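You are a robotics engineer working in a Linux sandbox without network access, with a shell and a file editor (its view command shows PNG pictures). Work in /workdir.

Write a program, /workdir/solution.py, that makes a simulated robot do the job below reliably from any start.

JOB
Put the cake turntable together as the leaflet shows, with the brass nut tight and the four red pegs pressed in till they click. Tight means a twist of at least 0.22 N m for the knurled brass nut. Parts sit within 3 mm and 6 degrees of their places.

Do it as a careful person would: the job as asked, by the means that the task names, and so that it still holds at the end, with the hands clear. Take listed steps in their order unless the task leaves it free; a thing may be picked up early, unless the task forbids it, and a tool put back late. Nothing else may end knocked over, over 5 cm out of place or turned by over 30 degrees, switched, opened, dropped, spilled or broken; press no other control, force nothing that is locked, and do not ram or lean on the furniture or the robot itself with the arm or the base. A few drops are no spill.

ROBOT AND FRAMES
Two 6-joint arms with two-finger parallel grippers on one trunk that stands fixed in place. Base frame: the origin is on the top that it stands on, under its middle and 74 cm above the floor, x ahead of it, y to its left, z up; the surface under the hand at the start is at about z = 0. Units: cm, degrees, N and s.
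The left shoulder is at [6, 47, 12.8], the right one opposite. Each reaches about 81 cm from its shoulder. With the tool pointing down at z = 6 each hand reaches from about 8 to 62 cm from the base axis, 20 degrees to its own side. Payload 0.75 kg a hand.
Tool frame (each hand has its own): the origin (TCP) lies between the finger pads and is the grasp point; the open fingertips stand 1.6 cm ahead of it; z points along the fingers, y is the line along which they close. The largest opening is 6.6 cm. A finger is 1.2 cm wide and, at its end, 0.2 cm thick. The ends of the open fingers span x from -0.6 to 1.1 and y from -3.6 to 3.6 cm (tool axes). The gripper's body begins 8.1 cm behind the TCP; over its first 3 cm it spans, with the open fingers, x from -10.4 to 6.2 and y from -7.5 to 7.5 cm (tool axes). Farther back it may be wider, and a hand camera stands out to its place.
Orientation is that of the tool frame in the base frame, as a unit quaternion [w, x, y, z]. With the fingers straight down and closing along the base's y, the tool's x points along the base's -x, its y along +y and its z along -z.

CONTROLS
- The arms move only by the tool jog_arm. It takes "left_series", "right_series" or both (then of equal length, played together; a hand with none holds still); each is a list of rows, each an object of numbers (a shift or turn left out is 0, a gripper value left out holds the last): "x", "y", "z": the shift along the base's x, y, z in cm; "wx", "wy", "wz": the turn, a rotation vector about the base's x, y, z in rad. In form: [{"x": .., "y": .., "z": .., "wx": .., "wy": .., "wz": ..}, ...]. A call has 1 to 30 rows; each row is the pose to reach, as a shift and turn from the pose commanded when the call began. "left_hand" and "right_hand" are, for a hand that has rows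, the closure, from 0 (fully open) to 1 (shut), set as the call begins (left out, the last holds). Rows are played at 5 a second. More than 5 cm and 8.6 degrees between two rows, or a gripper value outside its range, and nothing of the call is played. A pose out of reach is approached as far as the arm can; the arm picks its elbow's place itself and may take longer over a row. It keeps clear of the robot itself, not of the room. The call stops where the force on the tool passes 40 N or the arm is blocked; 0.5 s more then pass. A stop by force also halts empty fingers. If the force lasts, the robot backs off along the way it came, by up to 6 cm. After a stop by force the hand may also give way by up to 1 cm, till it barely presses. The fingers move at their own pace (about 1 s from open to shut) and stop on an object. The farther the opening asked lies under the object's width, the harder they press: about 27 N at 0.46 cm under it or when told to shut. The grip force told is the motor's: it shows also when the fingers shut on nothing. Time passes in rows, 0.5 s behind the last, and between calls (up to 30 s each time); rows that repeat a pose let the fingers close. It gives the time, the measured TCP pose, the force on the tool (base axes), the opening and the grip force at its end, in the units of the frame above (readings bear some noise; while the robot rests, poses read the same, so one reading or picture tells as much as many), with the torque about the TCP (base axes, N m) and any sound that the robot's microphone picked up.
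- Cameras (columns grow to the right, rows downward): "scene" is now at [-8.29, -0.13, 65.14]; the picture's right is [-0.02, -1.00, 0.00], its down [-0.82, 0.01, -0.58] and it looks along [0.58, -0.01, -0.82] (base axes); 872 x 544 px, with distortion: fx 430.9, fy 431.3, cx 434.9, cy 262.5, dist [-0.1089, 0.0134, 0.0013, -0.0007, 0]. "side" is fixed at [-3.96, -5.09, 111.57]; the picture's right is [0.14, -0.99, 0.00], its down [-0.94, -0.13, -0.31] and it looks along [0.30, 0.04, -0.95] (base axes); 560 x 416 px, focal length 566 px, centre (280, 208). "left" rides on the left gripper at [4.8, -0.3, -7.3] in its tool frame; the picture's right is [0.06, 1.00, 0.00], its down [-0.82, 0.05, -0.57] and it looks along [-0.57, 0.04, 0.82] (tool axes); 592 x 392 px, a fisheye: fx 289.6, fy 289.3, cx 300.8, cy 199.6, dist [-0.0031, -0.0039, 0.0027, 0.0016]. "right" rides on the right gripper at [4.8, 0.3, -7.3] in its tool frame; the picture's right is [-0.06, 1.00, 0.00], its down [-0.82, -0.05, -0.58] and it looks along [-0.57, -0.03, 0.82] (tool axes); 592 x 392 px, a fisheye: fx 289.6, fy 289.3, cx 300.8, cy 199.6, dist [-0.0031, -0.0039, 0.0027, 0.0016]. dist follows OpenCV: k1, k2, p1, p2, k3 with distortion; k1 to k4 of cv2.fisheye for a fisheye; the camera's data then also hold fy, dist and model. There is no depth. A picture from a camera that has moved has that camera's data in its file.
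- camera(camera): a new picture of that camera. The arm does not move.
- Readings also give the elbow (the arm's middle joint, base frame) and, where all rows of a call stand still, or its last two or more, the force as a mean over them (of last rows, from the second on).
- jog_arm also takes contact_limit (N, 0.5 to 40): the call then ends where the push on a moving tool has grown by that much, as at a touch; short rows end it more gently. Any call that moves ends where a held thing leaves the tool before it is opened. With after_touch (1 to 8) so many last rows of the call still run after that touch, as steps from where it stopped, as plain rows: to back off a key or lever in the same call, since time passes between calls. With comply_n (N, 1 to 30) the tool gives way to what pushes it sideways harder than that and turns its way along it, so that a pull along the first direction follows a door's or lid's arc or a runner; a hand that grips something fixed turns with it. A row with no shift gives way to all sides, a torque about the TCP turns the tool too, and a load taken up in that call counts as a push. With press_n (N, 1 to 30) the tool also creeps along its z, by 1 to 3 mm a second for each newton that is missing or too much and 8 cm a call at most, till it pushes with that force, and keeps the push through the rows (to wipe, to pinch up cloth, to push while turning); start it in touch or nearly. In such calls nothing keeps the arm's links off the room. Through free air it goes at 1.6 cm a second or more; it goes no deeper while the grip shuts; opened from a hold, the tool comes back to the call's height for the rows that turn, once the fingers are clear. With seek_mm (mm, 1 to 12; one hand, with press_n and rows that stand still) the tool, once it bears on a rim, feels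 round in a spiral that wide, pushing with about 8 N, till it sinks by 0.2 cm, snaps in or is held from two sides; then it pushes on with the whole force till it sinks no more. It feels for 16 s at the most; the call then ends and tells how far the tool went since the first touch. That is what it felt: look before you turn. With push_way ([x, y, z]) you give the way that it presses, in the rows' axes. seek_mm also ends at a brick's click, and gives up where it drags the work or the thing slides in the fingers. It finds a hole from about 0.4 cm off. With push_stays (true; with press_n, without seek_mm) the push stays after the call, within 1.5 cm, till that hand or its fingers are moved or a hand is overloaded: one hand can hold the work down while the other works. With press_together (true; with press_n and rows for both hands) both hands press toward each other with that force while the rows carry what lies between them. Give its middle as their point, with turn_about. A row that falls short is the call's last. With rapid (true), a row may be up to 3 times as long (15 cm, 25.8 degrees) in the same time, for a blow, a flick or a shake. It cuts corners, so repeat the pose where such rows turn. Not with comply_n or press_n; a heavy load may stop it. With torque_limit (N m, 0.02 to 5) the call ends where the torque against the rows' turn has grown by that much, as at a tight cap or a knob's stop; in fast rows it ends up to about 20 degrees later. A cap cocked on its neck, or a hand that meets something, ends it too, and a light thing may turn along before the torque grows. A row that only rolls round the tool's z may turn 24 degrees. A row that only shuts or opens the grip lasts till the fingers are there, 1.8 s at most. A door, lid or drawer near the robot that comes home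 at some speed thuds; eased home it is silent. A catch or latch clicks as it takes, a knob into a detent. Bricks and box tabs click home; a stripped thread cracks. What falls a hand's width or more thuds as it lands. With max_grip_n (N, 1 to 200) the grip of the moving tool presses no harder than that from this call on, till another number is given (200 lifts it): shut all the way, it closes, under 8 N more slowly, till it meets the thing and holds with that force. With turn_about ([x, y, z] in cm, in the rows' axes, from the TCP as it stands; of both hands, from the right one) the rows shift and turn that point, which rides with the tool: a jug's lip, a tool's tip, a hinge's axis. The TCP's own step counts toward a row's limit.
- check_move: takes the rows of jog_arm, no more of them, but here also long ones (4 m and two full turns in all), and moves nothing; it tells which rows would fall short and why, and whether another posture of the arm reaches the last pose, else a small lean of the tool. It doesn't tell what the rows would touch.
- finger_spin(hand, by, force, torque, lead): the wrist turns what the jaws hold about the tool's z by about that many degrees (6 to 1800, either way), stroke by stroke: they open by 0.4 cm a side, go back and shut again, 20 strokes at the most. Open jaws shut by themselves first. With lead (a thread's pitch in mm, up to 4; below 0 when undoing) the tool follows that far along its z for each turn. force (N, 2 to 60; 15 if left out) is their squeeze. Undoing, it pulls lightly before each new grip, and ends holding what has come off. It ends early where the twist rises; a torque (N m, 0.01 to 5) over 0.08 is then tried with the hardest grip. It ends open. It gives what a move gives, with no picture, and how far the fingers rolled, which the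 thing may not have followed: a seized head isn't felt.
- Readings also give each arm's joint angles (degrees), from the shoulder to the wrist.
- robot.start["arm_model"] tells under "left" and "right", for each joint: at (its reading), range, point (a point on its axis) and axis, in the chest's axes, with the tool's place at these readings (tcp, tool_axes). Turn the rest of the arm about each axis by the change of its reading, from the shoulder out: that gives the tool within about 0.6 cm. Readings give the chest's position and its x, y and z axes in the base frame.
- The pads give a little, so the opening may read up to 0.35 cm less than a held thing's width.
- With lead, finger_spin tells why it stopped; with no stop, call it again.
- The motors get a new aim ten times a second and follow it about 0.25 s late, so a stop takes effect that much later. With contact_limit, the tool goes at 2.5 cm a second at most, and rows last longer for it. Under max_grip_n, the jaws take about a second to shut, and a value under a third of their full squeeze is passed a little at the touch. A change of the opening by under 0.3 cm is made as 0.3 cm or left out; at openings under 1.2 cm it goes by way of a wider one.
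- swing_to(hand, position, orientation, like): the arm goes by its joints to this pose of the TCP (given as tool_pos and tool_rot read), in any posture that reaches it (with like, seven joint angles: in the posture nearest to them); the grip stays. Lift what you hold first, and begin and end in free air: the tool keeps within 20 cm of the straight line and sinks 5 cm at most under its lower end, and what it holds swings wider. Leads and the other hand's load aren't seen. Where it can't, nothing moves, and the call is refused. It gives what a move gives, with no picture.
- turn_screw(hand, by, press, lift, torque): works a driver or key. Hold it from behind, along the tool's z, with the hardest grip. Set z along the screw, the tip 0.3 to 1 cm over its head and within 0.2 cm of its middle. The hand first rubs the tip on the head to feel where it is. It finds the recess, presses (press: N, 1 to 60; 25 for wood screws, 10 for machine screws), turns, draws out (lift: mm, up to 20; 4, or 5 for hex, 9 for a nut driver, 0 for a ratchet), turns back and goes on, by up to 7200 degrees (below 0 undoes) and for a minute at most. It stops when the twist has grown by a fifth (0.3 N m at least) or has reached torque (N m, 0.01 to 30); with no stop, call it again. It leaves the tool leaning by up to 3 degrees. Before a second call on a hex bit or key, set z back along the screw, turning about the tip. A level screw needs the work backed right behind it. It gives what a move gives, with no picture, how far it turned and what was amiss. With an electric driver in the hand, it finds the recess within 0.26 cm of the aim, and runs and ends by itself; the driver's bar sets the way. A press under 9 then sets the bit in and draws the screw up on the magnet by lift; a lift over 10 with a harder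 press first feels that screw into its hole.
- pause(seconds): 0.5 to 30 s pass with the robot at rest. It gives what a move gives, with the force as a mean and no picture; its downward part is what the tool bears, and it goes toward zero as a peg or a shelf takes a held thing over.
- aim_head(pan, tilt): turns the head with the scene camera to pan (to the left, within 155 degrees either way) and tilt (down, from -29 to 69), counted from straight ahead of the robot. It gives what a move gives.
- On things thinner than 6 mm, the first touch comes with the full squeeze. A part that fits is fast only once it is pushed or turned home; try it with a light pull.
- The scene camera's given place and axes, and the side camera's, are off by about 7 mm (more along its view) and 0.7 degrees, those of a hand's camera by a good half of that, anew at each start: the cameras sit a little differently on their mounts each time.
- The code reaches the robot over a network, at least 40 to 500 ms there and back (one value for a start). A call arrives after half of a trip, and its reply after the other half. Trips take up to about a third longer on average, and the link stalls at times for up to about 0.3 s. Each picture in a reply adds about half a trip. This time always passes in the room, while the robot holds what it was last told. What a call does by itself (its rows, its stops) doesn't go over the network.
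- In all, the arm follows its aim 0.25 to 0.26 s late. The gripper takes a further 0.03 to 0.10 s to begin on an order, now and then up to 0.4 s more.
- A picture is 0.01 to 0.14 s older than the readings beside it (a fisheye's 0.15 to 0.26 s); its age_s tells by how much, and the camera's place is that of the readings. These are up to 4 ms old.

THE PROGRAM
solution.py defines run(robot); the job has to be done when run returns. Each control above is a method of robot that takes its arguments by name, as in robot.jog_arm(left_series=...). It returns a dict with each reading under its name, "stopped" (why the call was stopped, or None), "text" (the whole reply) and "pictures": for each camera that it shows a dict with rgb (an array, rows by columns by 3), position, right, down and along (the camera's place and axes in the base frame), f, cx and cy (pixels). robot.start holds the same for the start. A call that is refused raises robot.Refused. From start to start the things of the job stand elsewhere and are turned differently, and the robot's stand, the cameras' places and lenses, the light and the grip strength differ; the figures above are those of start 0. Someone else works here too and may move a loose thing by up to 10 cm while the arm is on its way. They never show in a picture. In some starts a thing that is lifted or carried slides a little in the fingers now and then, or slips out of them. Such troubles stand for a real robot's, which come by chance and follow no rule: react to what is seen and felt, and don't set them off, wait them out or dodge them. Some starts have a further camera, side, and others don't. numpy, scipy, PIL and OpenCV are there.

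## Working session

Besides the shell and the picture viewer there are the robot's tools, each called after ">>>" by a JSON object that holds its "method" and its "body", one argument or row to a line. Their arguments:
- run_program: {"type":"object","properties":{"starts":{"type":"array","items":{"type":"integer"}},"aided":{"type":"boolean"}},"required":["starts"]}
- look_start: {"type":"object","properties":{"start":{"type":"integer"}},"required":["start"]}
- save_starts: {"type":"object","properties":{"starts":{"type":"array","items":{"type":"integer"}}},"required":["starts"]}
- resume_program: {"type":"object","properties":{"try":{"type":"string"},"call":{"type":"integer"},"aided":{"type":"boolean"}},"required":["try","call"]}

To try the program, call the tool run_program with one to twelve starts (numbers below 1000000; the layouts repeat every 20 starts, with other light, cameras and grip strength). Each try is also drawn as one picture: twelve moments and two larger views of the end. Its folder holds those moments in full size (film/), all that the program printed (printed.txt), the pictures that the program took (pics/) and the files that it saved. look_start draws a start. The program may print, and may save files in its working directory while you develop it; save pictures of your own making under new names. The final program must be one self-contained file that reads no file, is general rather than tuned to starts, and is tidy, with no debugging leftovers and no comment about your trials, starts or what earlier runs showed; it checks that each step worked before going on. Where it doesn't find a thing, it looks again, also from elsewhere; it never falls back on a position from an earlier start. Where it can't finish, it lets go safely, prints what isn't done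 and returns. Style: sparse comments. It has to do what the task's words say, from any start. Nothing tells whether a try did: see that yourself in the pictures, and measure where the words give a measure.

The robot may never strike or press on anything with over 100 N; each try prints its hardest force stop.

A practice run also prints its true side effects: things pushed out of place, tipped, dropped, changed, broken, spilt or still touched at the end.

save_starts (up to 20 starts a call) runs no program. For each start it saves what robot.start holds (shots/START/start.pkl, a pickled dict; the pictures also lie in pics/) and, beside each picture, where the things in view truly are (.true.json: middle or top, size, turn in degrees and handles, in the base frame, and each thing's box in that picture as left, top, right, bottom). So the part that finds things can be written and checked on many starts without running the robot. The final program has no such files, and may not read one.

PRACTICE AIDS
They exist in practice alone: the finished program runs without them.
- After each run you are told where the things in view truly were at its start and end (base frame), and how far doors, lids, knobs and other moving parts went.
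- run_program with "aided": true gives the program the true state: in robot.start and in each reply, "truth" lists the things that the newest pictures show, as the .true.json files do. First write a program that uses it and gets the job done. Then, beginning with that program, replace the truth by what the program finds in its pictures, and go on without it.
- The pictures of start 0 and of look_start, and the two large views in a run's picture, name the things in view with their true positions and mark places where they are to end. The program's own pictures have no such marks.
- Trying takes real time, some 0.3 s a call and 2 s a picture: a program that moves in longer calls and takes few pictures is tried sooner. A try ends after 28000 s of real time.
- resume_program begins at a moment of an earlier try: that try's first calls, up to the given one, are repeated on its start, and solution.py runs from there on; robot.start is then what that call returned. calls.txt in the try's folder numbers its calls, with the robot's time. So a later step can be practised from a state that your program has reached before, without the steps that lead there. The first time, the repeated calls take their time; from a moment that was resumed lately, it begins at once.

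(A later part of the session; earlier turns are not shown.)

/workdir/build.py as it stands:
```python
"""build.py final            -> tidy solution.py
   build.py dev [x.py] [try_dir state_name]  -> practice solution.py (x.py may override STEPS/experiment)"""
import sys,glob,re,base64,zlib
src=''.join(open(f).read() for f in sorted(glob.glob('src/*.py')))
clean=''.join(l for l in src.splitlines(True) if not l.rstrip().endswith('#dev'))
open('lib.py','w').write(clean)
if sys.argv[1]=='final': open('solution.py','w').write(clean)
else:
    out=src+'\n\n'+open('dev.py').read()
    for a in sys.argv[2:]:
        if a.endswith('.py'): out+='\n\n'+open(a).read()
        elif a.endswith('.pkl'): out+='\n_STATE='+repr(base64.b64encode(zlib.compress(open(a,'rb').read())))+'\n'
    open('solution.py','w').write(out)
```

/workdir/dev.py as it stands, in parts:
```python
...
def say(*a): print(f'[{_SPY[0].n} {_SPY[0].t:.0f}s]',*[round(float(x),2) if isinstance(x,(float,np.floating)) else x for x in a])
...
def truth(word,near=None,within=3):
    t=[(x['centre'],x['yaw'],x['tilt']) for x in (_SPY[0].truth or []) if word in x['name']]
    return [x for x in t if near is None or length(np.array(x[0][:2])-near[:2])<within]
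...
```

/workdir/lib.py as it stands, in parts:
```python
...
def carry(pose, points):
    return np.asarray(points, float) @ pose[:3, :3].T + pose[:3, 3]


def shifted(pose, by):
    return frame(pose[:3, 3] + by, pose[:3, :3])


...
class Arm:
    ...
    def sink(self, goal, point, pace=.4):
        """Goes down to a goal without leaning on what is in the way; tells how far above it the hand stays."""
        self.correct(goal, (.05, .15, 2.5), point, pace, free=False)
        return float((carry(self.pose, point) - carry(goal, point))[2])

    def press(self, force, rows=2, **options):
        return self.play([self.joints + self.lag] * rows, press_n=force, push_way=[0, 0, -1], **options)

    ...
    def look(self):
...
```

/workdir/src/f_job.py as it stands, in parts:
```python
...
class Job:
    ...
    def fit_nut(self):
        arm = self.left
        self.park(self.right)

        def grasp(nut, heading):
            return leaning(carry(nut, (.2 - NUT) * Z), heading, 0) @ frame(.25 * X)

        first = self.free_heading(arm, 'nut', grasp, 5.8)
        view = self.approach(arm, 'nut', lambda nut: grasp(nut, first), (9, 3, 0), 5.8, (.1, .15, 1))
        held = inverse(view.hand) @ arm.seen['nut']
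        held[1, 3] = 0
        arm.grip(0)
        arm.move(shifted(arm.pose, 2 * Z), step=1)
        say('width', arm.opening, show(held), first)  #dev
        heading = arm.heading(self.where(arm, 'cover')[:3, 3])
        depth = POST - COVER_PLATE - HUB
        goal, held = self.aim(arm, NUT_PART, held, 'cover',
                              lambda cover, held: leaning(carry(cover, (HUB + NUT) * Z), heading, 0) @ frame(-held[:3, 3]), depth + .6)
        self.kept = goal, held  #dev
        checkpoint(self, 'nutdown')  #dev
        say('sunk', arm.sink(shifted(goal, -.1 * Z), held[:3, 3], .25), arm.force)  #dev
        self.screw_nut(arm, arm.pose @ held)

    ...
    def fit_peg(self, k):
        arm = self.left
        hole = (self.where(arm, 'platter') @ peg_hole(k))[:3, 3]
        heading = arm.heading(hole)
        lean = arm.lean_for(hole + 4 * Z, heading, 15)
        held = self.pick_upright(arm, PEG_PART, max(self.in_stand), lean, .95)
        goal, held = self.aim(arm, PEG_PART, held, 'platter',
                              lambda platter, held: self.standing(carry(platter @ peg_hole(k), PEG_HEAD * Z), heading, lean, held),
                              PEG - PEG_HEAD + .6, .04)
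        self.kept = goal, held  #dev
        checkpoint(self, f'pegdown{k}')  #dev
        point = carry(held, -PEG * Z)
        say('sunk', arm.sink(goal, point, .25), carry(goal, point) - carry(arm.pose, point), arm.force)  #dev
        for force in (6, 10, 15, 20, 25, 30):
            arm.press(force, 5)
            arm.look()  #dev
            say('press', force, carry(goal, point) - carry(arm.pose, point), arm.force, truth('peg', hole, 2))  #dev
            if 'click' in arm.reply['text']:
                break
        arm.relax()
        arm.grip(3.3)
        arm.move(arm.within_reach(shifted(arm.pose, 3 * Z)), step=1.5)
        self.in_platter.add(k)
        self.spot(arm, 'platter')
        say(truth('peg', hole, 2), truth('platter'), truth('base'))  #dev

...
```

```bash
cd /workdir; python3 - <<'E'
s=open('src/f_job.py').read()
s=s.replace("""        say('sunk', arm.sink(shifted(goal, -.1 * Z), held[:3, 3], .25), arm.force)  #dev
""","""        arm.sink(shifted(goal, -.1 * Z), held[:3, 3], .25)
""")
s=s.replace("""        say('sunk', arm.sink(goal, point, .25), carry(goal, point) - carry(arm.pose, point), arm.force)  #dev
        for force in (6, 10, 15, 20, 25, 30):
            arm.press(force, 5)
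            arm.look()  #dev
            say('press', force, carry(goal, point) - carry(arm.pose, point), arm.force, truth('peg', hole, 2))  #dev
            if 'click' in arm.reply['text']:
                break
""","""        arm.sink(goal, point, .25)
        say('sunk', carry(goal, point) - carry(arm.pose, point), arm.force)  #dev
        for force in (13, 16, 20, 25):
            arm.press(force, 5)
            say('press', force, carry(goal, point) - carry(arm.pose, point), arm.force)  #dev
            if 'snap' in str(arm.reply.get('heard')):
                break
""")
open('src/f_job.py','w').write(s)
E
python3 build.py dev
```

```text
(no output)
```

>>> {"method": "run_program", "body": {
  "starts": [20,21,22,23,28,29],
  "aided": true
}}

```text
start 20: the program ran to its end; ended at 627 s after 446 calls; force stops 0; side effects: none; picture: runs/021_start20/film.png
truly, at the start (base frame, cm): turntable base middle [39.5, -2.4, 5.7], turned -84.0 degrees; roller middle [24.0, -4.0, 3.5], turned 0.0 degrees; roller middle [24.1, -8.7, 3.5], turned 0.0 degrees; roller middle [24.1, -13.4, 3.5], turned 0.0 degrees; roller middle [24.1, -18.1, 3.5], turned 0.0 degrees; roller middle [24.2, -22.8, 3.5], turned 0.0 degrees; roller middle [24.2, -27.5, 3.5], turned 0.0 degrees; roller middle [24.2, -32.2, 3.5], turned 0.0 degrees; roller middle [24.3, -36.9, 3.5], turned 0.0 degrees; roller cover middle [41.6, -26.8, 2.1], turned -80.0 degrees; steel spindle middle [23.1, 17.8, 3.7], turned -90.0 degrees; turntable platter middle [40.1, 33.2, 2.7], turned -90.0 degrees; knurled brass nut middle [24.3, 8.5, 2.0], turned -90.0 degrees; stop peg middle [22.9, 36.2, 3.4], turned -90.0 degrees; stop peg middle [23.0, 31.6, 3.4], turned -90.0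 degrees; stop peg middle [23.0, 27.0, 3.4], turned -90.0 degrees
truly, at the end (base frame, cm): turntable base middle [36.4, 2.5, 5.7], turned -85.0 degrees; roller middle [41.1, 8.1, 7.1], turned 50.0 degrees; roller middle [35.7, 9.8, 7.1], turned 95.0 degrees; roller middle [43.7, 3.2, 7.1], turned 5.0 degrees; roller middle [30.8, 7.1, 7.1], turned -40.0 degrees; roller middle [42.0, -2.2, 7.1], turned -40.0 degrees; roller middle [29.2, 1.9, 7.1], turned 5.0 degrees; roller middle [37.0, -4.9, 7.1], turned -85.0 degrees; roller middle [31.6, -3.2, 7.1], turned 50.0 degrees; roller cover middle [36.4, 2.5, 8.1], turned -38.0 degrees; steel spindle middle [36.4, 2.5, 9.3], turned -98.0 degrees; turntable platter middle [36.5, 2.4, 9.9], turned -84.0 degrees; knurled brass nut middle [36.4, 2.5, 9.4], turned -106.0 degrees; stop peg middle [41.5, 6.5, 12.1], turned -141.0 degrees; stop peg middle [31.9, 5.2, 12.1], turned -147.0 degrees; stop peg middle [32.3, -2.7, 11.6], turned -104.0 degrees
[396 565s] left platter [37.03  2.8  11.28] rv[ 0.  -0.1  6.6] 73 0.86 [ 0.   1.2 -2.5  1.5  1.  -0.9]
[396 565s] to go [ 0.2  -0.02 -3.04]
[401 570s] settled [ 0.09  0.04 -1.48]
[402 570s] held [-0.4   0.02 -0.97] rv[ -69.5 -151.8    8.4] 23 1.0
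[402 570s] left platter [37.07  2.66 11.39] rv[ 0.1 -0.   6.6] 41 0.98 [ 0.   1.4 -2.5  1.4  0.9 -0.9]
[402 570s] to go [ 0.21 -0.23 -1.23]
[406 574s] settled [-0.    0.02 -1.29]
[407 574s] held [-0.37  0.02 -1.  ] rv[ -69.8 -152.6    7.7] 23 0.91
[407 574s] left platter [37.08  2.61 11.37] rv[ 0.1 -0.   7.1] 41 0.93 [ 0.   1.4 -2.5  1.4  0.8 -1. ]
[407 574s] to go [ 0.11 -0.16 -1.25]
[411 578s] settled [ 0.05 -0.02 -1.29]
[411 578s] ===== pegdown2
[412 580s] sunk [ 0.01 -0.03 -0.65] [-4.9  8.9  2.8]
[413 582s] press 13 [-0.15  0.28 -0.26] [-2.1  3.9 11.9]
   # 414 jog_arm None ['heard: snap']
[414 584s] press 16 [-0.21  0.4   0.04] [ 2.1 -3.6 18.6]
[418 587s] left platter [37.18  2.46 11.38] rv[ 0.1 -0.   8.4] 68 0.94 [ 0.   1.5 -2.6  1.4  0.8 -1. ]
[418 587s] [([32.4, -2.8, 11.6], -102.0, 1)] [([36.4, 2.4, 9.9], -82.0, 0)] [([36.4, 2.5, 5.7], -85.0, 0)]
[420 591s] left stand [23.97 26.65  3.02] rv[-0.1 -0.1 -0.3] 88 0.99 [ 0.   1.8 -2.8  1.4  1.4 -0.7]
[421 593s] miss [ 0.02 -0.13  0.07 -0.36 -0.22 -0.22]
[422 593s] left stand [24.02 26.39  3.11] rv[ 0.1  0.1 -0.5] 88 0.98 [ 0.   1.8 -2.7  1.5  1.1 -0.7]
[423 595s] miss [-0.03 -0.1  -0.12  0.05  0.07 -0.17]
[424 595s] left stand [24.07 26.28  3.05] rv[ 0.1  0.1 -0.4] 84 0.98 [ 0.   1.7 -2.6  1.5  0.9 -0.8]
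[426 598s] width 1.62 [-0.47  0.   -0.61] rv[ -64.2 -142.6   14.5] -48.57
[428 602s] held [-0.6   0.02 -0.78] rv[ -64.5 -143.1   14. ] 23 0.96
[428 602s] left platter [37.06  2.57 11.28] rv[-0.  -0.   7.8] 65 1.0 [ 0.   1.1 -2.6  1.3  1.1 -0.8]
[428 602s] to go [ 0.09 -0.23 -3.36]
[433 608s] settled [-0.01  0.01 -1.34]
[434 608s] held [-0.57  0.01 -0.8 ] rv[ -64.9 -144.    13.4] 24 0.92
[434 608s] left platter [37.11  2.44 11.41] rv[0.1 0.  7.7] 37 1.0 [ 0.   1.3 -2.6  1.3  0.9 -0.8]
[434 608s] to go [ 0.12 -0.22 -1.02]
[438 613s] settled [-0.01  0.08 -1.38]
[438 613s] ===== pegdown3
[439 615s] sunk [-0.13  0.08 -0.7 ] [  8.3 -11.8   2.5]
[440 616s] press 13 [-0.22  0.22 -0.38] [ 4.1 -5.6 10.8]
   # 441 jog_arm None ['heard: snap']
[441 618s] press 16 [-0.31  0.34 -0.05] [ 1.8 -1.2 10.3]
[445 622s] left platter [37.28  2.37 11.45] rv[0.1 0.1 5.5] 70 1.0 [ 0.   1.4 -2.6  1.3  0.7 -0.8]
[445 622s] [] [([36.5, 2.4, 9.9], -84.0, 0)] [([36.4, 2.5, 5.7], -85.0, 0)]

start 21: the program ran to its end; ended at 753 s after 491 calls; force stops 0; side effects: none; picture: runs/021_start21/film.png
truly, at the start (base frame, cm): turntable base middle [40.3, 2.6, 5.7], turned -90.0 degrees; roller middle [23.1, -4.4, 3.5], turned 0.0 degrees; roller middle [23.1, -9.1, 3.5], turned 0.0 degrees; roller middle [23.1, -13.8, 3.5], turned 0.0 degrees; roller middle [23.1, -18.5, 3.5], turned 0.0 degrees; roller middle [23.0, -23.2, 3.5], turned 0.0 degrees; roller middle [23.0, -27.9, 3.5], turned 0.0 degrees; roller middle [23.0, -32.6, 3.5], turned 0.0 degrees; roller middle [23.0, -37.3, 3.5], turned 0.0 degrees; roller cover middle [40.4, -27.4, 2.1], turned -80.0 degrees; steel spindle middle [22.4, 17.4, 3.7], turned -90.0 degrees; turntable platter middle [39.6,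 32.6, 2.7], turned -90.0 degrees; knurled brass nut middle [23.5, 8.1, 2.0], turned -90.0 degrees; stop peg middle [22.4, 35.8, 3.4], turned -90.0 degrees; stop peg middle [22.4, 31.2, 3.4], turned -90.0 degrees; stop peg middle [22.4, 26.6, 3.4], turned -90.0 degrees
truly, at the end (base frame, cm): turntable base middle [38.8, 5.3, 5.7], turned -82.0 degrees; roller middle [46.0, 6.4, 7.1], turned 8.0 degrees; roller middle [43.1, 11.2, 7.1], turned 54.0 degrees; roller middle [37.7, 12.5, 7.1], turned 99.0 degrees; roller middle [33.0, 9.7, 7.1], turned -37.0 degrees; roller middle [44.7, 0.9, 7.1], turned -37.0 degrees; roller middle [31.6, 4.3, 7.1], turned 8.0 degrees; roller middle [39.9, -1.9, 7.1], turned -81.0 degrees; roller middle [34.4, -0.6, 7.1], turned 53.0 degrees; roller cover middle [38.8, 5.4, 8.1], turned -38.0 degrees; steel spindle middle [38.8, 5.3, 9.3], turned -97.0 degrees; turntable platter middle [38.9, 5.3, 9.9], turned -85.0 degrees; knurled brass nut middle [38.8, 5.3, 9.4], turned -116.0 degrees; stop peg middle [45.4, 9.6, 12.1], turned -103.0 degrees; stop peg middle [33.9, 9.5, 11.6], turned -98.0 degrees; stop peg middle [34.6, 0.2, 11.6], turned -99.0 degrees

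[440 685s] left platter [39.89  4.99 11.3 ] rv[ 0.  -0.   5.1] 107 0.62 [-0.   0.4 -1.1  0.2 -2.1 -1.2]
[440 685s] to go [-0.21  0.26 -3.13]
[445 691s] settled [-0.03  0.07 -1.47]
[446 691s] held [-0.15  0.03 -0.92] rv[ -70.9 -151.5    8. ] 27 1.0
[446 691s] left platter [39.89  4.95 11.33] rv[0.1 0.1 4.6] 73 0.6 [-0.   0.5 -1.2  0.1 -2.2 -1.2]
[446 691s] to go [-0.11  0.23 -1.46]
[450 696s] settled [ 0.04  0.03 -1.42]
[451 696s] held [-0.12  0.04 -0.95] rv[ -71.2 -152.     7.4] 27 1.0
[451 696s] left platter [39.96  4.89 11.31] rv[ 0.1 -0.   4.6] 72 0.58 [-0.   0.5 -1.2  0.1 -2.3 -1.2]
[451 696s] to go [ 0.04  0.09 -1.48]
[455 701s] settled [ 0.04 -0.01 -1.38]
[455 701s] ===== pegdown2
[456 703s] sunk [ 0.01  0.03 -0.57] [  7.4 -12.3   4.4]
[457 705s] press 13 [-0.09  0.19 -0.38] [ 3.5 -5.7 11.4]
   # 458 jog_arm None ['heard: snap']
[458 706s] press 16 [-0.15  0.26 -0.02] [ 0.9 -0.9 13.6]
[462 710s] left platter [40.02  4.89 11.29] rv[-0.1 -0.1  5.4] 95 0.6 [-0.   0.5 -1.2  0.1 -2.2 -1.2]
[462 710s] [([34.6, 0.3, 11.6], -99.0, 2)] [([38.9, 5.3, 9.9], -85.0, 0)] [([38.8, 5.3, 5.7], -82.0, 0)]
[464 714s] left stand [23.59 26.07  3.02] rv[-0.1 -0.1 -0.4] 93 0.98 [-0.   0.8 -1.3  0.1 -1.6 -0.9]
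[465 716s] miss [ 0.04 -0.05  0.11 -0.04 -0.02 -0.15]
[466 716s] left stand [23.67 25.95  3.06] rv[ 0.   0.  -0.5] 91 0.97 [-0.   0.8 -1.3  0.1 -1.7 -0.9]
[467 718s] miss [ 0.18 -0.09  0.11  0.04 -0.01 -0.  ]
[469 719s] left stand [23.67 25.87  3.09] rv[0.2 0.1 0.2] 88 0.99 [-0.   0.8 -1.2  0.2 -2.1 -1.2]
[471 723s] width 1.64 [-0.34  0.   -0.89] rv[ -65.6 -141.4   14.7] -49.88
[473 727s] held [-0.37  0.03 -0.87] rv[ -66.3 -142.8   13.9] 28 0.93
[473 727s] left platter [39.98  5.06 11.29] rv[-0.  -0.   5.2] 73 0.81 [-0.   0.3 -1.2  0.2 -2.  -1.2]
[473 727s] to go [-0.28  0.08 -3.09]
[478 733s] settled [-0.03  0.03 -1.35]
[479 733s] held [-0.33  0.02 -0.91] rv[ -66.8 -144.    13.1] 28 0.96
[479 733s] left platter [39.88  4.91 11.36] rv[ 0.1 -0.1  5.5] 68 0.75 [-0.   0.4 -1.2  0.1 -2.  -1.2]
[479 733s] to go [-0.13 -0.04 -1.24]
[483 738s] settled [-0.13 -0.05 -1.3 ]
[483 738s] ===== pegdown3
[484 741s] sunk [-0.05  0.09 -0.58] [ 10.4 -11.7   3.8]
[485 742s] press 13 [-0.1   0.19 -0.36] [ 3.  -3.9 11.5]
   # 486 jog_arm None ['heard: snap']
[486 744s] press 16 [-0.09  0.22  0.01] [-2.5  2.5 12.9]
[490 748s] left platter [39.93  4.82 11.36] rv[0.1 0.1 5.1] 94 0.79 [-0.   0.5 -1.2  0.1 -2.2 -1.2]
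[490 748s] [] [([38.9, 5.3, 9.9], -85.0, 0)] [([38.8, 5.3, 5.7], -82.0, 0)]

start 22: the program ran to its end; ended at 774 s after 453 calls; force stops 0; side effects: none; picture: runs/021_start22/film.png
truly, at the start (base frame, cm): turntable base middle [40.5, 2.7, 5.7], turned -89.0 degrees; roller middle [23.4, -4.6, 3.5], turned 1.0 degrees; roller middle [23.4, -9.3, 3.5], turned 1.0 degrees; roller middle [23.5, -14.0, 3.5], turned 1.0 degrees; roller middle [23.6, -18.7, 3.5], turned 1.0 degrees; roller middle [23.6, -23.4, 3.5], turned 1.0 degrees; roller middle [23.7, -28.1, 3.5], turned 1.0 degrees; roller middle [23.7, -32.8, 3.5], turned 1.0 degrees; roller middle [23.8, -37.5, 3.5], turned 1.0 degrees; roller cover middle [41.1, -27.3, 2.1], turned -79.0 degrees; steel spindle middle [22.3, 17.3, 3.7], turned -89.0 degrees; turntable platter middle [39.3, 32.7, 2.7], turned -89.0 degrees; knurled brass nut middle [23.6, 8.0, 2.0], turned -89.0 degrees; stop peg middle [22.1, 35.6, 3.4], turned -89.0 degrees; stop peg middle [22.1, 31.0, 3.4], turned -89.0 degrees; stop peg middle [22.2, 26.4, 3.4], turned -89.0 degrees
truly, at the end (base frame, cm): turntable base middle [38.5, 5.2, 5.7], turned -86.0 degrees; roller middle [45.8, 5.8, 7.1], turned 4.0 degrees; roller middle [43.3, 10.7, 7.1], turned 49.0 degrees; roller middle [38.1, 12.4, 7.1], turned 94.0 degrees; roller middle [33.1, 9.9, 7.1], turned -41.0 degrees; roller middle [44.1, 0.3, 7.1], turned -41.0 degrees; roller middle [31.3, 4.7, 7.1], turned 4.0 degrees; roller middle [39.1, -2.2, 7.1], turned -86.0 degrees; roller middle [33.7, -0.3, 7.1], turned 49.0 degrees; roller cover middle [38.6, 5.2, 8.1], turned -40.0 degrees; steel spindle middle [38.5, 5.2, 9.3], turned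 -100.0 degrees; turntable platter middle [38.6, 5.1, 9.9], turned -93.0 degrees; knurled brass nut middle [38.5, 5.2, 9.4], turned -122.0 degrees; stop peg middle [43.5, 9.5, 11.6], turned -87.0 degrees; stop peg middle [34.2, 10.0, 11.6], turned -103.0 degrees; stop peg middle [33.7, 0.7, 11.6], turned -101.0 degrees
-0.07]
[404 694s] left stand [22.93 26.32  3.02] rv[0.1 0.  2.3] 106 1.0 [ 0.   0.6 -1.2  0.3 -0.6 -3. ]
[406 698s] width 1.64 [-0.17  0.   -0.9 ] rv[ -70.9 -150.4    9.8] -50.51
[408 703s] held [-0.32  0.01 -0.99] rv[ -71.1 -150.9    9.5] 24 1.0
[408 703s] left platter [39.1   5.21 11.3 ] rv[ 0.1 -0.   1.2] 79 0.9 [ 0.   0.3 -1.4  0.1 -0.8 -3. ]
[408 703s] to go [-0.26  0.26 -3.44]
[413 710s] settled [-0.06 -0.05 -1.39]
[414 710s] held [-0.29  0.   -1.01] rv[ -71.5 -151.9    9. ] 24 1.0
[414 710s] left platter [39.1   5.17 11.31] rv[ 0.1 -0.   1.1] 55 0.89 [ 0.   0.3 -1.4  0.1 -0.8 -3. ]
[414 710s] to go [ 0.04 -0.1  -1.41]
[418 716s] settled [-0.03 -0.03 -1.4 ]
[418 716s] ===== pegdown2
[419 718s] sunk [ 0.06  0.07 -0.72] [  6.7 -11.3   6.6]
[420 720s] press 13 [-0.15  0.22 -0.42] [ 4.6 -7.5 13.3]
   # 421 jog_arm None ['heard: snap']
[421 722s] press 16 [-0.23  0.32 -0.06] [ 2.6 -4.  14.7]
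[425 726s] left platter [39.1   5.08 11.31] rv[ 0.  -0.   1.6] 81 0.93 [ 0.   0.3 -1.4  0.1 -0.8 -3. ]
[425 726s] [([33.8, 0.5, 11.6], -99.0, 2)] [([38.5, 5.2, 9.9], -90.0, 0)] [([38.5, 5.2, 5.7], -86.0, 0)]
[427 730s] left stand [22.8  26.17  3.04] rv[-0.1  0.   2.1] 91 1.0 [ 0.   0.5 -1.3  0.2 -0.6 -2.6]
[428 733s] miss [-0.07  0.08  0.    0.15 -0.02 -0.1 ]
[429 733s] left stand [22.86 26.19  3.05] rv[0.  0.  2.3] 85 1.0 [ 0.   0.5 -1.3  0.2 -0.6 -2.6]
[430 735s] miss [ 0.05 -0.03  0.04 -0.03 -0.    0.39]
[431 735s] left stand [22.9  26.18  3.05] rv[ 0.1 -0.   2.5] 82 1.0 [ 0.   0.5 -1.3  0.2 -0.7 -2.8]
[433 740s] width 1.64 [-0.45  0.   -0.83] rv[ -67.5 -141.5   15.2] -50.71
[435 744s] held [-0.44  0.01 -0.87] rv[ -67.9 -142.5   14.8] 26 1.0
[435 744s] left platter [39.14  5.05 11.29] rv[-0.   0.   0.8] 54 0.81 [ 0.   0.1 -1.3  0.4 -0.6 -2.8]
[435 744s] to go [ 0.1  -0.27 -3.24]
[440 752s] settled [ 0.02  0.04 -1.41]
[441 752s] held [-0.43 -0.   -0.9 ] rv[ -68.6 -143.8   14. ] 26 1.0
[441 752s] left platter [39.17  5.06 11.34] rv[-0.1 -0.  -0.4] 42 0.88 [ 0.   0.2 -1.2  0.5 -0.5 -2.8]
[441 752s] to go [ 0.06 -0.08 -1.36]
[445 758s] settled [-0.1   0.   -1.54]
[445 758s] ===== pegdown3
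[446 760s] sunk [-0.09  0.1  -0.65] [  9.  -11.    5.1]
[447 762s] press 13 [-0.13  0.15 -0.42] [ 3.  -4.  12.6]
   # 448 jog_arm None ['heard: snap']
[448 764s] press 16 [-0.18  0.22 -0.05] [ 0.5 -0.4 15.9]
[452 768s] left platter [39.3   5.02 11.34] rv[ 0.   0.1 -2.2] 66 0.88 [ 0.   0.2 -1.2  0.5 -0.6 -2.7]
[452 768s] [] [([38.6, 5.1, 9.9], -93.0, 0)] [([38.5, 5.2, 5.7], -86.0, 0)]

start 23: the program ran to its end; ended at 90 s after 66 calls; force stops 0; side effects: none; picture: runs/021_start23/film.png
truly, at the start (base frame, cm): turntable base middle [37.2, 3.0, 5.7], turned -90.0 degrees; roller middle [20.0, -4.0, 3.5], turned 0.0 degrees; roller middle [20.0, -8.7, 3.5], turned 0.0 degrees; roller middle [20.0, -13.4, 3.5], turned 0.0 degrees; roller middle [20.0, -18.1, 3.5], turned 0.0 degrees; roller middle [20.0, -22.8, 3.5], turned 0.0 degrees; roller middle [20.0, -27.5, 3.5], turned 0.0 degrees; roller middle [20.0, -32.2, 3.5], turned 0.0 degrees; roller middle [20.0, -36.9, 3.5], turned 0.0 degrees; roller cover middle [37.4, -27.0, 2.1], turned -80.0 degrees; steel spindle middle [19.2, 17.8, 3.7], turned -90.0 degrees; turntable platter middle [36.4, 33.0, 2.7], turned -90.0 degrees; knurled brass nut middle [20.4, 8.5, 2.0], turned -90.0 degrees; stop peg middle [19.2, 36.2, 3.4], turned -90.0 degrees; stop peg middle [19.2, 31.6, 3.4], turned -90.0 degrees; stop peg middle [19.2, 27.0, 3.4], turned -90.0 degrees
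truly, at the end (base frame, cm): turntable base middle [37.2, 3.0, 5.7], turned -90.0 degrees; roller middle [42.4, 8.2, 7.1], turned 45.0 degrees; roller middle [37.2, 10.2, 7.1], turned 90.0 degrees; roller middle [20.0, -13.5, 3.5], turned 0.0 degrees; roller middle [20.0, -18.2, 3.5], turned 0.0 degrees; roller middle [20.0, -22.9, 3.5], turned 0.0 degrees; roller middle [20.0, -27.6, 3.5], turned 0.0 degrees; roller middle [20.0, -32.3, 3.5], turned 0.0 degrees; roller middle [20.0, -37.0, 3.5], turned 0.0 degrees; roller cover middle [37.4, -27.0, 2.1], turned -80.0 degrees; steel spindle middle [19.2, 17.8, 3.7], turned -90.0 degrees; turntable platter middle [36.4, 33.0, 2.7], turned -90.0 degrees; knurled brass nut middle [20.4, 8.5, 2.0], turned -90.0 degrees; stop peg middle [19.2, 36.2, 3.4], turned -90.0 degrees; stop peg middle [19.2, 31.6, 3.4], turned -90.0 degrees; stop peg middle [19.2, 27.0, 3.4], turned -90.0 degrees
.  -0.6  0.1 -2.1  2.4 -1.4]
[47 61s] miss [-0.   -0.14  0.07 -0.13  0.05 -0.16]
[48 61s] left rack [ 18.52 -20.54   3.79] rv[ 0.   0.1 -1.5] 280 0.82 [-0.  -0.6  0.  -2.   2.4 -1.4]
[49 63s] miss [-0.03 -0.15  0.07 -0.02 -0.1   0.06]
[52 65s] left rack [ 18.58 -20.54   3.81] rv[ 0.   0.1 -1.5] 262 0.79 [-0.  -0.6  0.  -2.   2.4 -1.4]
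[52 65s] roller [ 0.    0.05  0.03 -0.   -0.01  0.07] 48 0.94
[54 69s] width 1.28 1.28 [-0.07 -0.    0.51]
[56 74s] held [-0.04  0.01  0.48] rv[ 0.1 -0.1 89.9] 60 0.88
[56 74s] left base [35.87  2.58  7.39] rv[-0.1  0.1 -1.3] 156 0.92 [-0.  -0.6 -0.1 -1.8  2.5 -1.5]
[56 74s] to go [ 0.02 -0.2  -5.11]
[59 78s] settled [-0.01 -0.   -2.75]
[60 78s] held [-0.05  0.01  0.49] rv[ 0.2 -0.2 89.9] 59 0.92
[60 78s] left base [35.94  2.6   7.46] rv[-0.   0.1 -1.3] 127 0.91 [-0.  -0.6 -0.  -1.7  2.4 -1.6]
[60 78s] to go [ 0.03 -0.03 -2.58]
[60 78s] settled [ 0.02 -0.02 -2.59]
[61 81s] down 0.52 [ 0.03  0.05 -0.52] [ 3.6 -7.9  0.2]
[64 84s] left base [35.93  2.61  7.45] rv[ 0.  -0.  -1.3] 181 0.9 [-0.  -0.6  0.  -1.8  2.3 -1.6]
[64 84s] seated [-0.06 -0.1   0.11  0.09 -0.    0.44] 52 0.94 [([37.2, 10.2, 7.1], 90.0, 0)]
[64 84s] ===== roller0
[64 84s] right []
   # 66 jog_arm stopped in row 7 (right hand): the arm was blocked (upper arm on something outside); the commanded pose is now the measured one ['the right upper arm leant on something, up to 19 N', 'stopped in row 7 (right hand): the arm was blocked (upper arm on something outside); the commanded pose is now the measured one']
Traceback (most recent call last):
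  File "solution.py", line 1537, in run
    _JOB[0]=job;experiment(job)
                ~~~~~~~~~~^^^^^
  File "solution.py", line 1530, in experiment
    def experiment(job): job.assemble()
                         ~~~~~~~~~~~~^^
  File "solution.py", line 1472, in assemble
    self.fit_rollers()
    ~~~~~~~~~~~~~~~~^^
  File "solution.py", line 1202, in fit_rollers
    self.seat_roller(arm, k, self.pick_roller(arm, min(self.in_rack)))
                             ~~~~~~~~~~~~~~~~^^^^^^^^^^^^^^^^^^^^^^^^
  File "solution.py", line 1162, in pick_roller
    view = self.approach(arm, 'rack', grasp, (7, 2.5, 0), 3.0)
  File "solution.py", line 995, in approach
    arm.travel(goal, self.clear, opening=FULL_OPENING)
    ~~~~~~~~~~^^^^^^^^^^^^^^^^^^^^^^^^^^^^^^^^^^^^^^^^
  File "solution.py", line 761, in travel
    raise Failed(f'the {self.side} arm was stopped on its way')
<run_path>.Failed: the right arm was stopped on its way

start 28: the program ran to its end; ended at 683 s after 436 calls; force stops 0; side effects: none; picture: runs/021_start28/film.png
truly, at the start (base frame, cm): turntable base middle [38.8, 7.2, 5.7], turned -86.0 degrees; roller middle [22.7, -5.0, 3.5], turned -1.0 degrees; roller middle [22.6, -9.7, 3.5], turned -1.0 degrees; roller middle [22.5, -14.4, 3.5], turned -1.0 degrees; roller middle [22.4, -19.1, 3.5], turned -1.0 degrees; roller middle [22.3, -23.8, 3.5], turned -1.0 degrees; roller middle [22.1, -28.5, 3.5], turned -1.0 degrees; roller middle [22.0, -33.2, 3.5], turned -1.0 degrees; roller middle [21.9, -37.9, 3.5], turned -1.0 degrees; roller cover middle [39.6, -28.4, 2.1], turned -81.0 degrees; steel spindle middle [22.4, 16.8, 3.7], turned -91.0 degrees; turntable platter middle [40.0, 31.6, 2.7], turned -91.0 degrees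; knurled brass nut middle [23.4, 7.5, 2.0], turned -91.0 degrees; stop peg middle [22.9, 35.2, 3.4], turned -91.0 degrees; stop peg middle [22.8, 30.6, 3.4], turned -91.0 degrees; stop peg middle [22.7, 26.0, 3.4], turned -91.0 degrees
truly, at the end (base frame, cm): turntable base middle [38.8, 7.3, 5.7], turned -86.0 degrees; roller middle [46.2, 7.7, 7.1], turned 4.0 degrees; roller middle [43.7, 12.8, 7.1], turned 49.0 degrees; roller middle [38.3, 14.6, 7.1], turned 94.0 degrees; roller middle [33.3, 12.0, 7.1], turned -41.0 degrees; roller middle [44.3, 2.4, 7.1], turned -42.0 degrees; roller middle [31.6, 6.8, 7.1], turned 4.0 degrees; roller middle [39.3, -0.1, 7.1], turned -87.0 degrees; roller middle [33.9, 1.7, 7.1], turned 49.0 degrees; roller cover middle [38.8, 7.3, 8.1], turned -42.0 degrees; steel spindle middle [38.8, 7.2, 9.3], turned -91.0 degrees; turntable platter middle [38.9, 7.1, 9.9], turned -81.0 degrees; knurled brass nut middle [38.8, 7.3, 9.4], turned 53.0 degrees; stop peg middle [42.7, 12.5, 11.6], turned -76.0 degrees; stop peg middle [33.5, 11.0, 11.6], turned -88.0 degrees; stop peg middle [35.0, 1.8, 11.6], turned -98.0 degrees
 0.33]
[393 618s] left stand [22.54 25.86  3.04] rv[-0.1  0.1 -1.4] 103 1.0 [-0.   0.6 -1.   1.2  2.3 -1.1]
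[395 622s] width 1.62 [-0.18  0.   -0.9 ] rv[ -73.1 -149.2    9.9] -51.8
[397 626s] held [-0.21  0.01 -0.91] rv[ -73.5 -149.9    9.3] 27 1.0
[397 626s] left platter [38.85  7.18 11.3 ] rv[ 0.1 -0.   4.3] 82 0.87 [-0.   0.5 -1.2  1.   2.1 -1.1]
[397 626s] to go [-0.06  0.08 -2.31]
[400 630s] settled [ 0.01  0.02 -1.11]
[401 630s] held [-0.16  0.01 -0.95] rv[ -74.1 -151.1    8.3] 27 1.0
[401 630s] left platter [38.87  7.11 11.32] rv[0.1 0.  4.3] 59 0.85 [-0.   0.5 -1.2  0.9  2.  -1.2]
[401 630s] to go [ 0.02  0.01 -1.11]
[405 635s] settled [ 0.07  0.04 -0.99]
[405 635s] ===== pegdown2
[406 637s] sunk [-0.08  0.06 -0.63] [ 0.7 -1.7  7.3]
[407 638s] press 13 [-0.23  0.29 -0.3 ] [ 3.  -3.4 14.9]
   # 408 jog_arm None ['heard: snap']
[408 640s] press 16 [-0.42  0.47  0.01] [ 3.5 -4.2 17. ]
[412 644s] left platter [38.91  6.95 11.32] rv[ 0.1 -0.1  9.7] 76 0.62 [-0.   0.6 -1.2  0.9  1.9 -1.2]
[412 644s] [([35.0, 1.8, 11.6], -98.0, 1)] [([38.8, 7.1, 9.9], -81.0, 0)] [([38.8, 7.3, 5.7], -86.0, 0)]
[414 648s] left stand [22.54 25.82  3.04] rv[-0.1 -0.  -1.2] 94 1.0 [-0.   0.8 -1.2  1.   2.3 -1. ]
[415 651s] miss [-0.12 -0.02  0.11 -0.41  0.29 -0.14]
[416 651s] left stand [22.57 25.77  3.07] rv[ 0.1  0.1 -1.1] 89 1.0 [-0.   0.7 -1.1  1.   2.1 -1. ]
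[417 652s] miss [ 0.06  0.02 -0.02  0.45  0.09 -0.37]
[418 652s] left stand [22.59 25.73  3.06] rv[ 0.1  0.1 -1.1] 88 1.0 [-0.   0.7 -1.1  1.   2.  -1. ]
[420 656s] width 1.62 [-0.2   0.   -0.84] rv[ -70.1 -145.    13.1] -51.97
[422 661s] held [-0.25  0.01 -0.83] rv[ -70.4 -145.6   12.6] 28 1.0
[422 661s] left platter [38.73  7.07 11.29] rv[ 0.  -0.  10.4] 70 0.89 [-0.   0.4 -1.1  0.8  2.  -1.1]
[422 661s] to go [-0.15  0.3  -2.71]
[427 667s] settled [ 0.03 -0.03 -1.53]
[428 667s] held [-0.24  0.01 -0.84] rv[ -70.7 -146.1   12.3] 28 1.0
[428 667s] left platter [38.68  7.1  11.32] rv[ 0.   0.  10.8] 64 0.88 [-0.   0.4 -1.1  0.8  2.  -1.1]
[428 667s] to go [ 0.01  0.1  -1.5 ]
[428 667s] settled [ 0.01  0.03 -1.49]
[428 667s] ===== pegdown3
[429 670s] sunk [-0.    0.05 -0.61] [  9.  -11.8   4.9]
[430 672s] press 13 [-0.05  0.12 -0.37] [ 2.4 -3.4 11.8]
   # 431 jog_arm None ['heard: snap']
[431 673s] press 16 [-0.09  0.16  0.  ] [ 0.2  0.  12.3]
[435 678s] left platter [38.79  7.04 11.32] rv[ 0.   0.1 10. ] 91 0.87 [-0.   0.5 -1.1  0.9  1.9 -1. ]
[435 678s] [] [([38.9, 7.1, 9.9], -81.0, 0)] [([38.8, 7.3, 5.7], -86.0, 0)]

start 29: the program ran to its end; ended at 887 s after 483 calls; force stops 0; side effects: none; picture: runs/021_start29/film.png
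truly, at the start (base frame, cm): turntable base middle [41.8, -2.9, 5.7], turned -90.0 degrees; roller middle [24.6, -9.8, 3.5], turned 0.0 degrees; roller middle [24.6, -14.5, 3.5], turned 0.0 degrees; roller middle [24.5, -19.2, 3.5], turned 0.0 degrees; roller middle [24.5, -23.9, 3.5], turned 0.0 degrees; roller middle [24.5, -28.6, 3.5], turned 0.0 degrees; roller middle [24.4, -33.3, 3.5], turned 0.0 degrees; roller middle [24.4, -38.0, 3.5], turned 0.0 degrees; roller middle [24.4, -42.7, 3.5], turned 0.0 degrees; roller cover middle [41.8, -32.9, 2.1], turned -80.0 degrees; steel spindle middle [23.9, 12.0, 3.7], turned -90.0 degrees; turntable platter middle [41.2, 27.1, 2.7], turned -90.0 degrees; knurled brass nut middle [25.1, 2.7, 2.0], turned -90.0 degrees; stop peg middle [24.1, 30.4, 3.4], turned -90.0 degrees; stop peg middle [24.0, 25.8, 3.4], turned -90.0 degrees; stop peg middle [24.0, 21.2, 3.4], turned -90.0 degrees
truly, at the end (base frame, cm): turntable base middle [38.1, 3.5, 5.7], turned -88.0 degrees; roller middle [45.4, 3.7, 7.1], turned 2.0 degrees; roller middle [43.1, 8.8, 7.1], turned 47.0 degrees; roller middle [37.9, 10.8, 7.1], turned 92.0 degrees; roller middle [32.8, 8.5, 7.1], turned -43.0 degrees; roller middle [43.5, -1.6, 7.1], turned -43.0 degrees; roller middle [30.7, 3.3, 7.1], turned 2.0 degrees; roller middle [38.3, -3.9, 7.1], turned -88.0 degrees; roller middle [33.1, -1.9, 7.1], turned 47.0 degrees; roller cover middle [38.1, 3.5, 8.1], turned -43.0 degrees; steel spindle middle [38.1, 3.5, 9.3], turned -80.0 degrees; turntable platter middle [38.0, 3.5, 9.9], turned -95.0 degrees; knurled brass nut middle [38.1, 3.5, 9.4], turned -148.0 degrees; stop peg middle [43.1, 7.8, 11.6], turned -85.0 degrees; stop peg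 middle [34.2, 6.9, 12.1], turned -170.0 degrees; stop peg middle [33.0, -0.7, 11.6], turned -104.0 degrees
 109 0.97 [-0.   0.7 -1.5  1.4  1.5 -2.1]
[437 807s] width 1.65 [-0.24  0.   -0.72] rv[ -76.9 -147.3   10. ] -54.42
[439 812s] held [-0.23  0.02 -0.72] rv[ -77.1 -147.8    9.6] 26 1.0
[439 812s] left platter [38.33  3.61 11.3 ] rv[ 0.1 -0.  -0.2] 85 0.98 [-0.   0.5 -1.7  1.   1.2 -2.2]
[439 812s] to go [-0.22  0.16 -3.14]
[442 816s] settled [ 0.01  0.01 -1.39]
[443 816s] held [-0.22  0.01 -0.72] rv[ -77.9 -149.3    8.3] 26 0.92
[443 816s] left platter [38.32  3.6  11.3 ] rv[ 0.1 -0.1 -0.2] 62 0.97 [-0.   0.5 -1.7  0.9  1.2 -2.2]
[443 816s] to go [-0.02  0.01 -1.39]
[447 823s] settled [-0.02  0.05 -1.27]
[447 823s] ===== pegdown2
[448 825s] sunk [ 0.01  0.04 -0.61] [  5.9 -10.5   4.2]
[449 827s] press 13 [-0.13  0.24 -0.31] [ 4.4 -7.2 11.9]
   # 450 jog_arm None ['heard: snap']
[450 829s] press 16 [-0.15  0.37 -0.  ] [ 2.8 -4.4 17. ]
[454 834s] left platter [38.4   3.52 11.3 ] rv[-0.  -0.1  0.4] 92 0.98 [-0.   0.5 -1.6  0.9  1.3 -2.2]
[454 834s] [([33.4, -1.0, 11.6], -100.0, 2)] [([38.1, 3.5, 9.9], -91.0, 0)] [([38.1, 3.5, 5.7], -88.0, 0)]
[456 838s] left stand [24.34 20.97  3.02] rv[-0.2 -0.   0.2] 89 1.0 [-0.   0.7 -1.7  1.   1.8 -1.8]
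[457 841s] miss [-0.11 -0.19 -0.03 -0.29  0.29 -0.2 ]
[458 841s] left stand [24.4  20.92  3.04] rv[ 0.  -0.   0.2] 86 0.99 [-0.   0.7 -1.7  1.   1.8 -1.8]
[459 844s] miss [ 0.08  0.09  0.05  0.02 -0.11  0.35]
[460 844s] left stand [24.46 20.88  3.05] rv[0.1 0.  0.4] 85 0.92 [-0.   0.6 -1.7  1.   1.7 -1.9]
[462 848s] width 1.67 [-0.35  0.   -0.91] rv[ -72.1 -139.4   16.4] -54.52
[464 853s] held [-0.38  0.01 -0.93] rv[ -72.7 -140.4   15.8] 28 1.0
[464 853s] left platter [38.36  3.45 11.3 ] rv[ 0.   0.  -0.2] 54 1.0 [-0.   0.5 -1.8  1.   1.5 -1.9]
[464 853s] to go [-0.39 -0.05 -3.44]
[469 861s] settled [-0.05  0.01 -1.26]
[470 861s] held [-0.35  0.   -0.96] rv[ -73.1 -141.3   15.4] 27 0.96
[470 861s] left platter [38.6   3.6  11.31] rv[-0.   0.1 -1.6] 38 0.97 [-0.   0.5 -1.8  1.2  1.5 -1.8]
[470 861s] to go [ 0.   -0.08 -1.24]
[474 867s] settled [-0.01 -0.05 -1.4 ]
[474 867s] ===== pegdown3
[475 869s] sunk [-0.06  0.12 -0.68] [  9.7 -13.1   4.1]
[476 871s] press 13 [-0.12  0.19 -0.42] [ 3.4 -5.2 11.9]
[477 873s] press 16 [-0.28  0.42 -0.24] [ 2.4 -2.6 16.3]
   # 478 jog_arm None ['heard: snap']
[478 875s] press 20 [-0.32  0.45 -0.03] [-1.6  2.7 22.7]
[482 880s] left platter [38.5   3.04 11.41] rv[ 0.3  0.3 -2.6] 47 0.72 [-0.   0.7 -1.9  1.2  1.1 -1.9]
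[482 880s] [] [([38.0, 3.5, 9.9], -95.0, 0)] [([38.1, 3.5, 5.7], -88.0, 0)]
```

```bash
cd /workdir; for s in 20 21 29; do echo == $s; grep -n "press\|sunk\|heard\|watched\|width 1.6" runs/021_start$s/printed.txt | cut -c1-190 | tail -48 | grep -v "^.*heard: snap" | head -34; done
```

```text
== 20
196:[203 272s] watched [-0.19 -0.06  3.55  0.06  1.28 46.31] 182 0.79 5.08 [([36.2, 2.2, 11.2], -39.0, 1)]
197:[205 273s] watched [-0.   -0.02  3.1   0.04  0.9  45.15] 186 0.83 5.08 [([36.4, 2.3, 10.9], -40.0, 1)]
268:[311 455s] watched [-0.24 -0.43  9.49 -1.76  0.31 -0.73] 126 0.9 0.77 [([36.2, 2.2, 15.9], -85.0, 2)]
269:[313 457s] watched [-0.24  0.2   5.73 -0.03 -0.13  0.08] 157 0.92 0.77 [([36.1, 2.9, 12.2], -85.0, 0)]
270:[316 459s] watched [ 0.12  0.05  5.03  0.12 -0.03  1.19] 158 0.91 0.77 [([36.5, 2.7, 11.5], -84.0, 0)]
271:[318 461s] watched [0.05 0.02 4.99 0.15 0.03 1.23] 158 0.95 0.77 [([36.4, 2.7, 11.4], -84.0, 0)]
273:[320 463s] watched [-0.08  0.05  3.8   0.46  0.75  1.  ] 154 0.94 0.77 [([36.3, 2.7, 10.3], -84.0, 1)]
274:[326 476s] watched [-0.07  0.04  3.46 -0.18  0.08  1.3 ] 163 0.94 2.57 [([36.3, 2.6, 9.9], -83.0, 0)]
281:[335 489s] width 1.62 [-0.42  0.   -0.83] rv[ -68.4 -151.3    9.2] -48.7
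295:[351 508s] sunk [-0.09  0.03 -0.61] [ 7.1 -8.3  6.3]
296:[352 509s] press 13 [-0.25  0.18 -0.62] [ 3.3 -5.7 13.7]
297:[353 511s] press 16 [-0.42  0.37 -0.65] [ 2.9 -1.3 17. ]
298:[354 512s] press 20 [-0.58  0.53 -0.6 ] [ 2.9 -2.2 23. ]
299:[355 514s] press 25 [-0.78  0.74 -0.54] [ 3.7 -3.7 26.6]
307:[367 527s] width 1.62 [-0.4   0.   -0.76] rv[ -68.6 -151.1    9.2] -48.71
317:[377 540s] sunk [ 0.1   0.03 -0.62] [ 4.9 -8.3  3.9]
318:[378 541s] press 13 [ 0.01  0.21 -0.61] [-0.2 -2.  14.8]
319:[379 543s] press 16 [-0.    0.32 -0.62] [-1.4  1.3 18.6]
320:[380 544s] press 20 [-0.08  0.51 -0.58] [-0.9  2.  22.2]
321:[381 546s] press 25 [-0.25  0.75 -0.51] [-1.7  1.2 23.9]
329:[394 560s] width 1.62 [-0.46  0.   -1.  ] rv[ -69.  -150.9    9.1] -48.43
343:[412 580s] sunk [ 0.01 -0.03 -0.65] [-4.9  8.9  2.8]
344:[413 582s] press 13 [-0.15  0.28 -0.26] [-2.1  3.9 11.9]
346:[414 584s] press 16 [-0.21  0.4   0.04] [ 2.1 -3.6 18.6]
354:[426 598s] width 1.62 [-0.47  0.   -0.61] rv[ -64.2 -142.6   14.5] -48.57
364:[439 615s] sunk [-0.13  0.08 -0.7 ] [  8.3 -11.8   2.5]
365:[440 616s] press 13 [-0.22  0.22 -0.38] [ 4.1 -5.6 10.8]
367:[441 618s] press 16 [-0.31  0.34 -0.05] [ 1.8 -1.2 10.3]
== 21
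194:[212 312s] watched [-0.53  0.09  3.57  0.44  0.99 45.99] 189 0.81 5.12 [([38.3, 5.3, 11.3], -36.0, 1)]
195:[215 314s] watched [ 0.04 -0.04  2.94 -0.38  0.24 44.63] 188 0.83 5.12 [([38.9, 5.2, 10.7], -37.0, 1)]
292:[361 568s] watched [ 0.11 -0.71  9.22  3.08  0.08 -0.37] 129 0.81 0.88 [([38.8, 4.7, 15.7], -82.0, 3)]
293:[363 571s] watched [-0.28 -0.01  5.86  1.79  0.92  0.32] 157 0.87 0.88 [([38.5, 5.5, 12.3], -82.0, 2)]
294:[366 574s] watched [-0.18 -0.09  5.3   2.65  0.69  0.9 ] 159 0.87 0.89 [([38.6, 5.4, 11.7], -81.0, 3)]
295:[369 576s] watched [0.07 0.01 5.18 2.13 0.87 1.51] 159 0.89 0.89 [([38.9, 5.5, 11.6], -81.0, 2)]
297:[371 579s] watched [-0.01 -0.06  3.84  2.22  1.14  1.67] 162 0.93 0.89 [([38.8, 5.5, 10.3], -80.0, 3)]
298:[377 593s] watched [-0.04  0.02  3.5  -0.1  -0.2   2.57] 170 0.92 2.57 [([38.8, 5.5, 9.9], -79.0, 0)]
305:[386 609s] width 1.66 [-0.14  0.   -1.02] rv[ -70.3 -150.4    9.6] -50.03
315:[398 626s] sunk [-0.34  0.26 -0.61] [ 8.  -7.3  4.5]
316:[399 627s] press 13 [-0.53  0.5  -0.62] [ 4.5 -2.5 12.7]
317:[400 629s] press 16 [-0.75  0.64 -0.63] [ 3.7 -3.9 18.1]
318:[401 631s] press 20 [-0.86  0.82 -0.62] [ 4.1 -4.2 22.5]
319:[402 632s] press 25 [-0.87  0.8   0.05] [-0.1  0.3 21.6]
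327:[414 648s] width 1.64 [-0.1   0.   -0.92] rv[ -69.6 -150.5    9.4] -49.82
337:[424 662s] sunk [-0.12  0.09 -0.53] [ 6.7 -8.   3.5]
338:[425 664s] press 13 [-0.16  0.23 -0.25] [ 1.5 -3.5 13.3]
340:[426 665s] press 16 [-0.28  0.36  0.14] [-0.3  0.7 17.2]
348:[438 680s] width 1.66 [-0.09  0.   -0.94] rv[ -70.4 -150.4    9. ] -49.73
362:[456 703s] sunk [ 0.01  0.03 -0.57] [  7.4 -12.3   4.4]
363:[457 705s] press 13 [-0.09  0.19 -0.38] [ 3.5 -5.7 11.4]
365:[458 706s] press 16 [-0.15  0.26 -0.02] [ 0.9 -0.9 13.6]
373:[471 723s] width 1.64 [-0.34  0.   -0.89] rv[ -65.6 -141.4   14.7] -49.88
383:[484 741s] sunk [-0.05  0.09 -0.58] [ 10.4 -11.7   3.8]
384:[485 742s] press 13 [-0.1   0.19 -0.36] [ 3.  -3.9 11.5]
386:[486 744s] press 16 [-0.09  0.22  0.01] [-2.5  2.5 12.9]
== 29
194:[212 370s] watched [-0.33 -0.03  3.36 -0.45  0.6  45.42] 185 0.87 5.03 [([37.8, 3.5, 11.1], -42.0, 1)]
195:[215 373s] watched [-0.03 -0.06  3.15 -0.68  0.06 44.85] 184 0.85 5.03 [([38.1, 3.5, 10.9], -43.0, 1)]
288:[355 668s] watched [-0.17 -0.54 10.61 -2.1  -1.03 -0.08] 117 0.87 0.78 [([38.0, 3.1, 17.0], -88.0, 3)]
289:[357 672s] watched [-0.15  0.19  6.03 -0.44 -0.15  0.41] 148 0.91 0.78 [([38.0, 3.8, 12.4], -88.0, 1)]
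290:[360 675s] watched [ 0.12  0.03  5.02  0.13  0.15 -0.01] 156 0.96 0.78 [([38.2, 3.6, 11.4], -88.0, 1)]
291:[363 678s] watched [ 0.03 -0.03  5.14 -0.24 -0.32 -0.27] 155 0.95 0.78 [([38.2, 3.6, 11.5], -88.0, 1)]
293:[365 682s] watched [-0.18 -0.04  3.59  0.2   0.02 -0.48] 165 0.93 0.78 [([37.9, 3.6, 10.0], -89.0, 1)]
294:[371 697s] watched [-0.17 -0.05  3.52  0.65 -0.35 -0.32] 181 0.91 2.58 [([38.0, 3.6, 9.9], -88.0, 0)]
301:[380 715s] width 1.67 [-0.23  0.   -0.92] rv[ -76.7 -147.5    9.6] -54.74
311:[393 736s] sunk [-0.09  0.14 -0.54] [  8.5 -10.    3.7]
312:[394 738s] press 13 [-0.35  0.38 -0.29] [ 5.8 -7.4 11.1]
314:[395 740s] press 16 [-0.4   0.49  0.08] [ 1.5 -2.6 13.1]
322:[408 761s] width 1.67 [-0.18  0.   -0.9 ] rv[ -76.3 -148.2   10.6] -54.44
332:[421 782s] sunk [-0.2   0.02 -0.63] [ 4.8 -7.6  5.6]
333:[422 784s] press 13 [-0.35  0.2  -0.61] [ 0.9 -3.  14.4]
334:[423 786s] press 16 [-0.43  0.32 -0.57] [-0.2 -0.2 18.3]
335:[424 788s] press 20 [-0.57  0.52 -0.44] [ 0.   1.2 22.3]
336:[425 790s] press 25 [-0.76  0.74 -0.21] [ 1.3 -0.7 24.3]
344:[437 807s] width 1.65 [-0.24  0.   -0.72] rv[ -76.9 -147.3   10. ] -54.42
354:[448 825s] sunk [ 0.01  0.04 -0.61] [  5.9 -10.5   4.2]
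355:[449 827s] press 13 [-0.13  0.24 -0.31] [ 4.4 -7.2 11.9]
357:[450 829s] press 16 [-0.15  0.37 -0.  ] [ 2.8 -4.4 17. ]
365:[462 848s] width 1.67 [-0.35  0.   -0.91] rv[ -72.1 -139.4   16.4] -54.52
375:[475 869s] sunk [-0.06  0.12 -0.68] [  9.7 -13.1   4.1]
376:[476 871s] press 13 [-0.12  0.19 -0.42] [ 3.4 -5.2 11.9]
377:[477 873s] press 16 [-0.28  0.42 -0.24] [ 2.4 -2.6 16.3]
379:[478 875s] press 20 [-0.32  0.45 -0.03] [-1.6  2.7 22.7]
```

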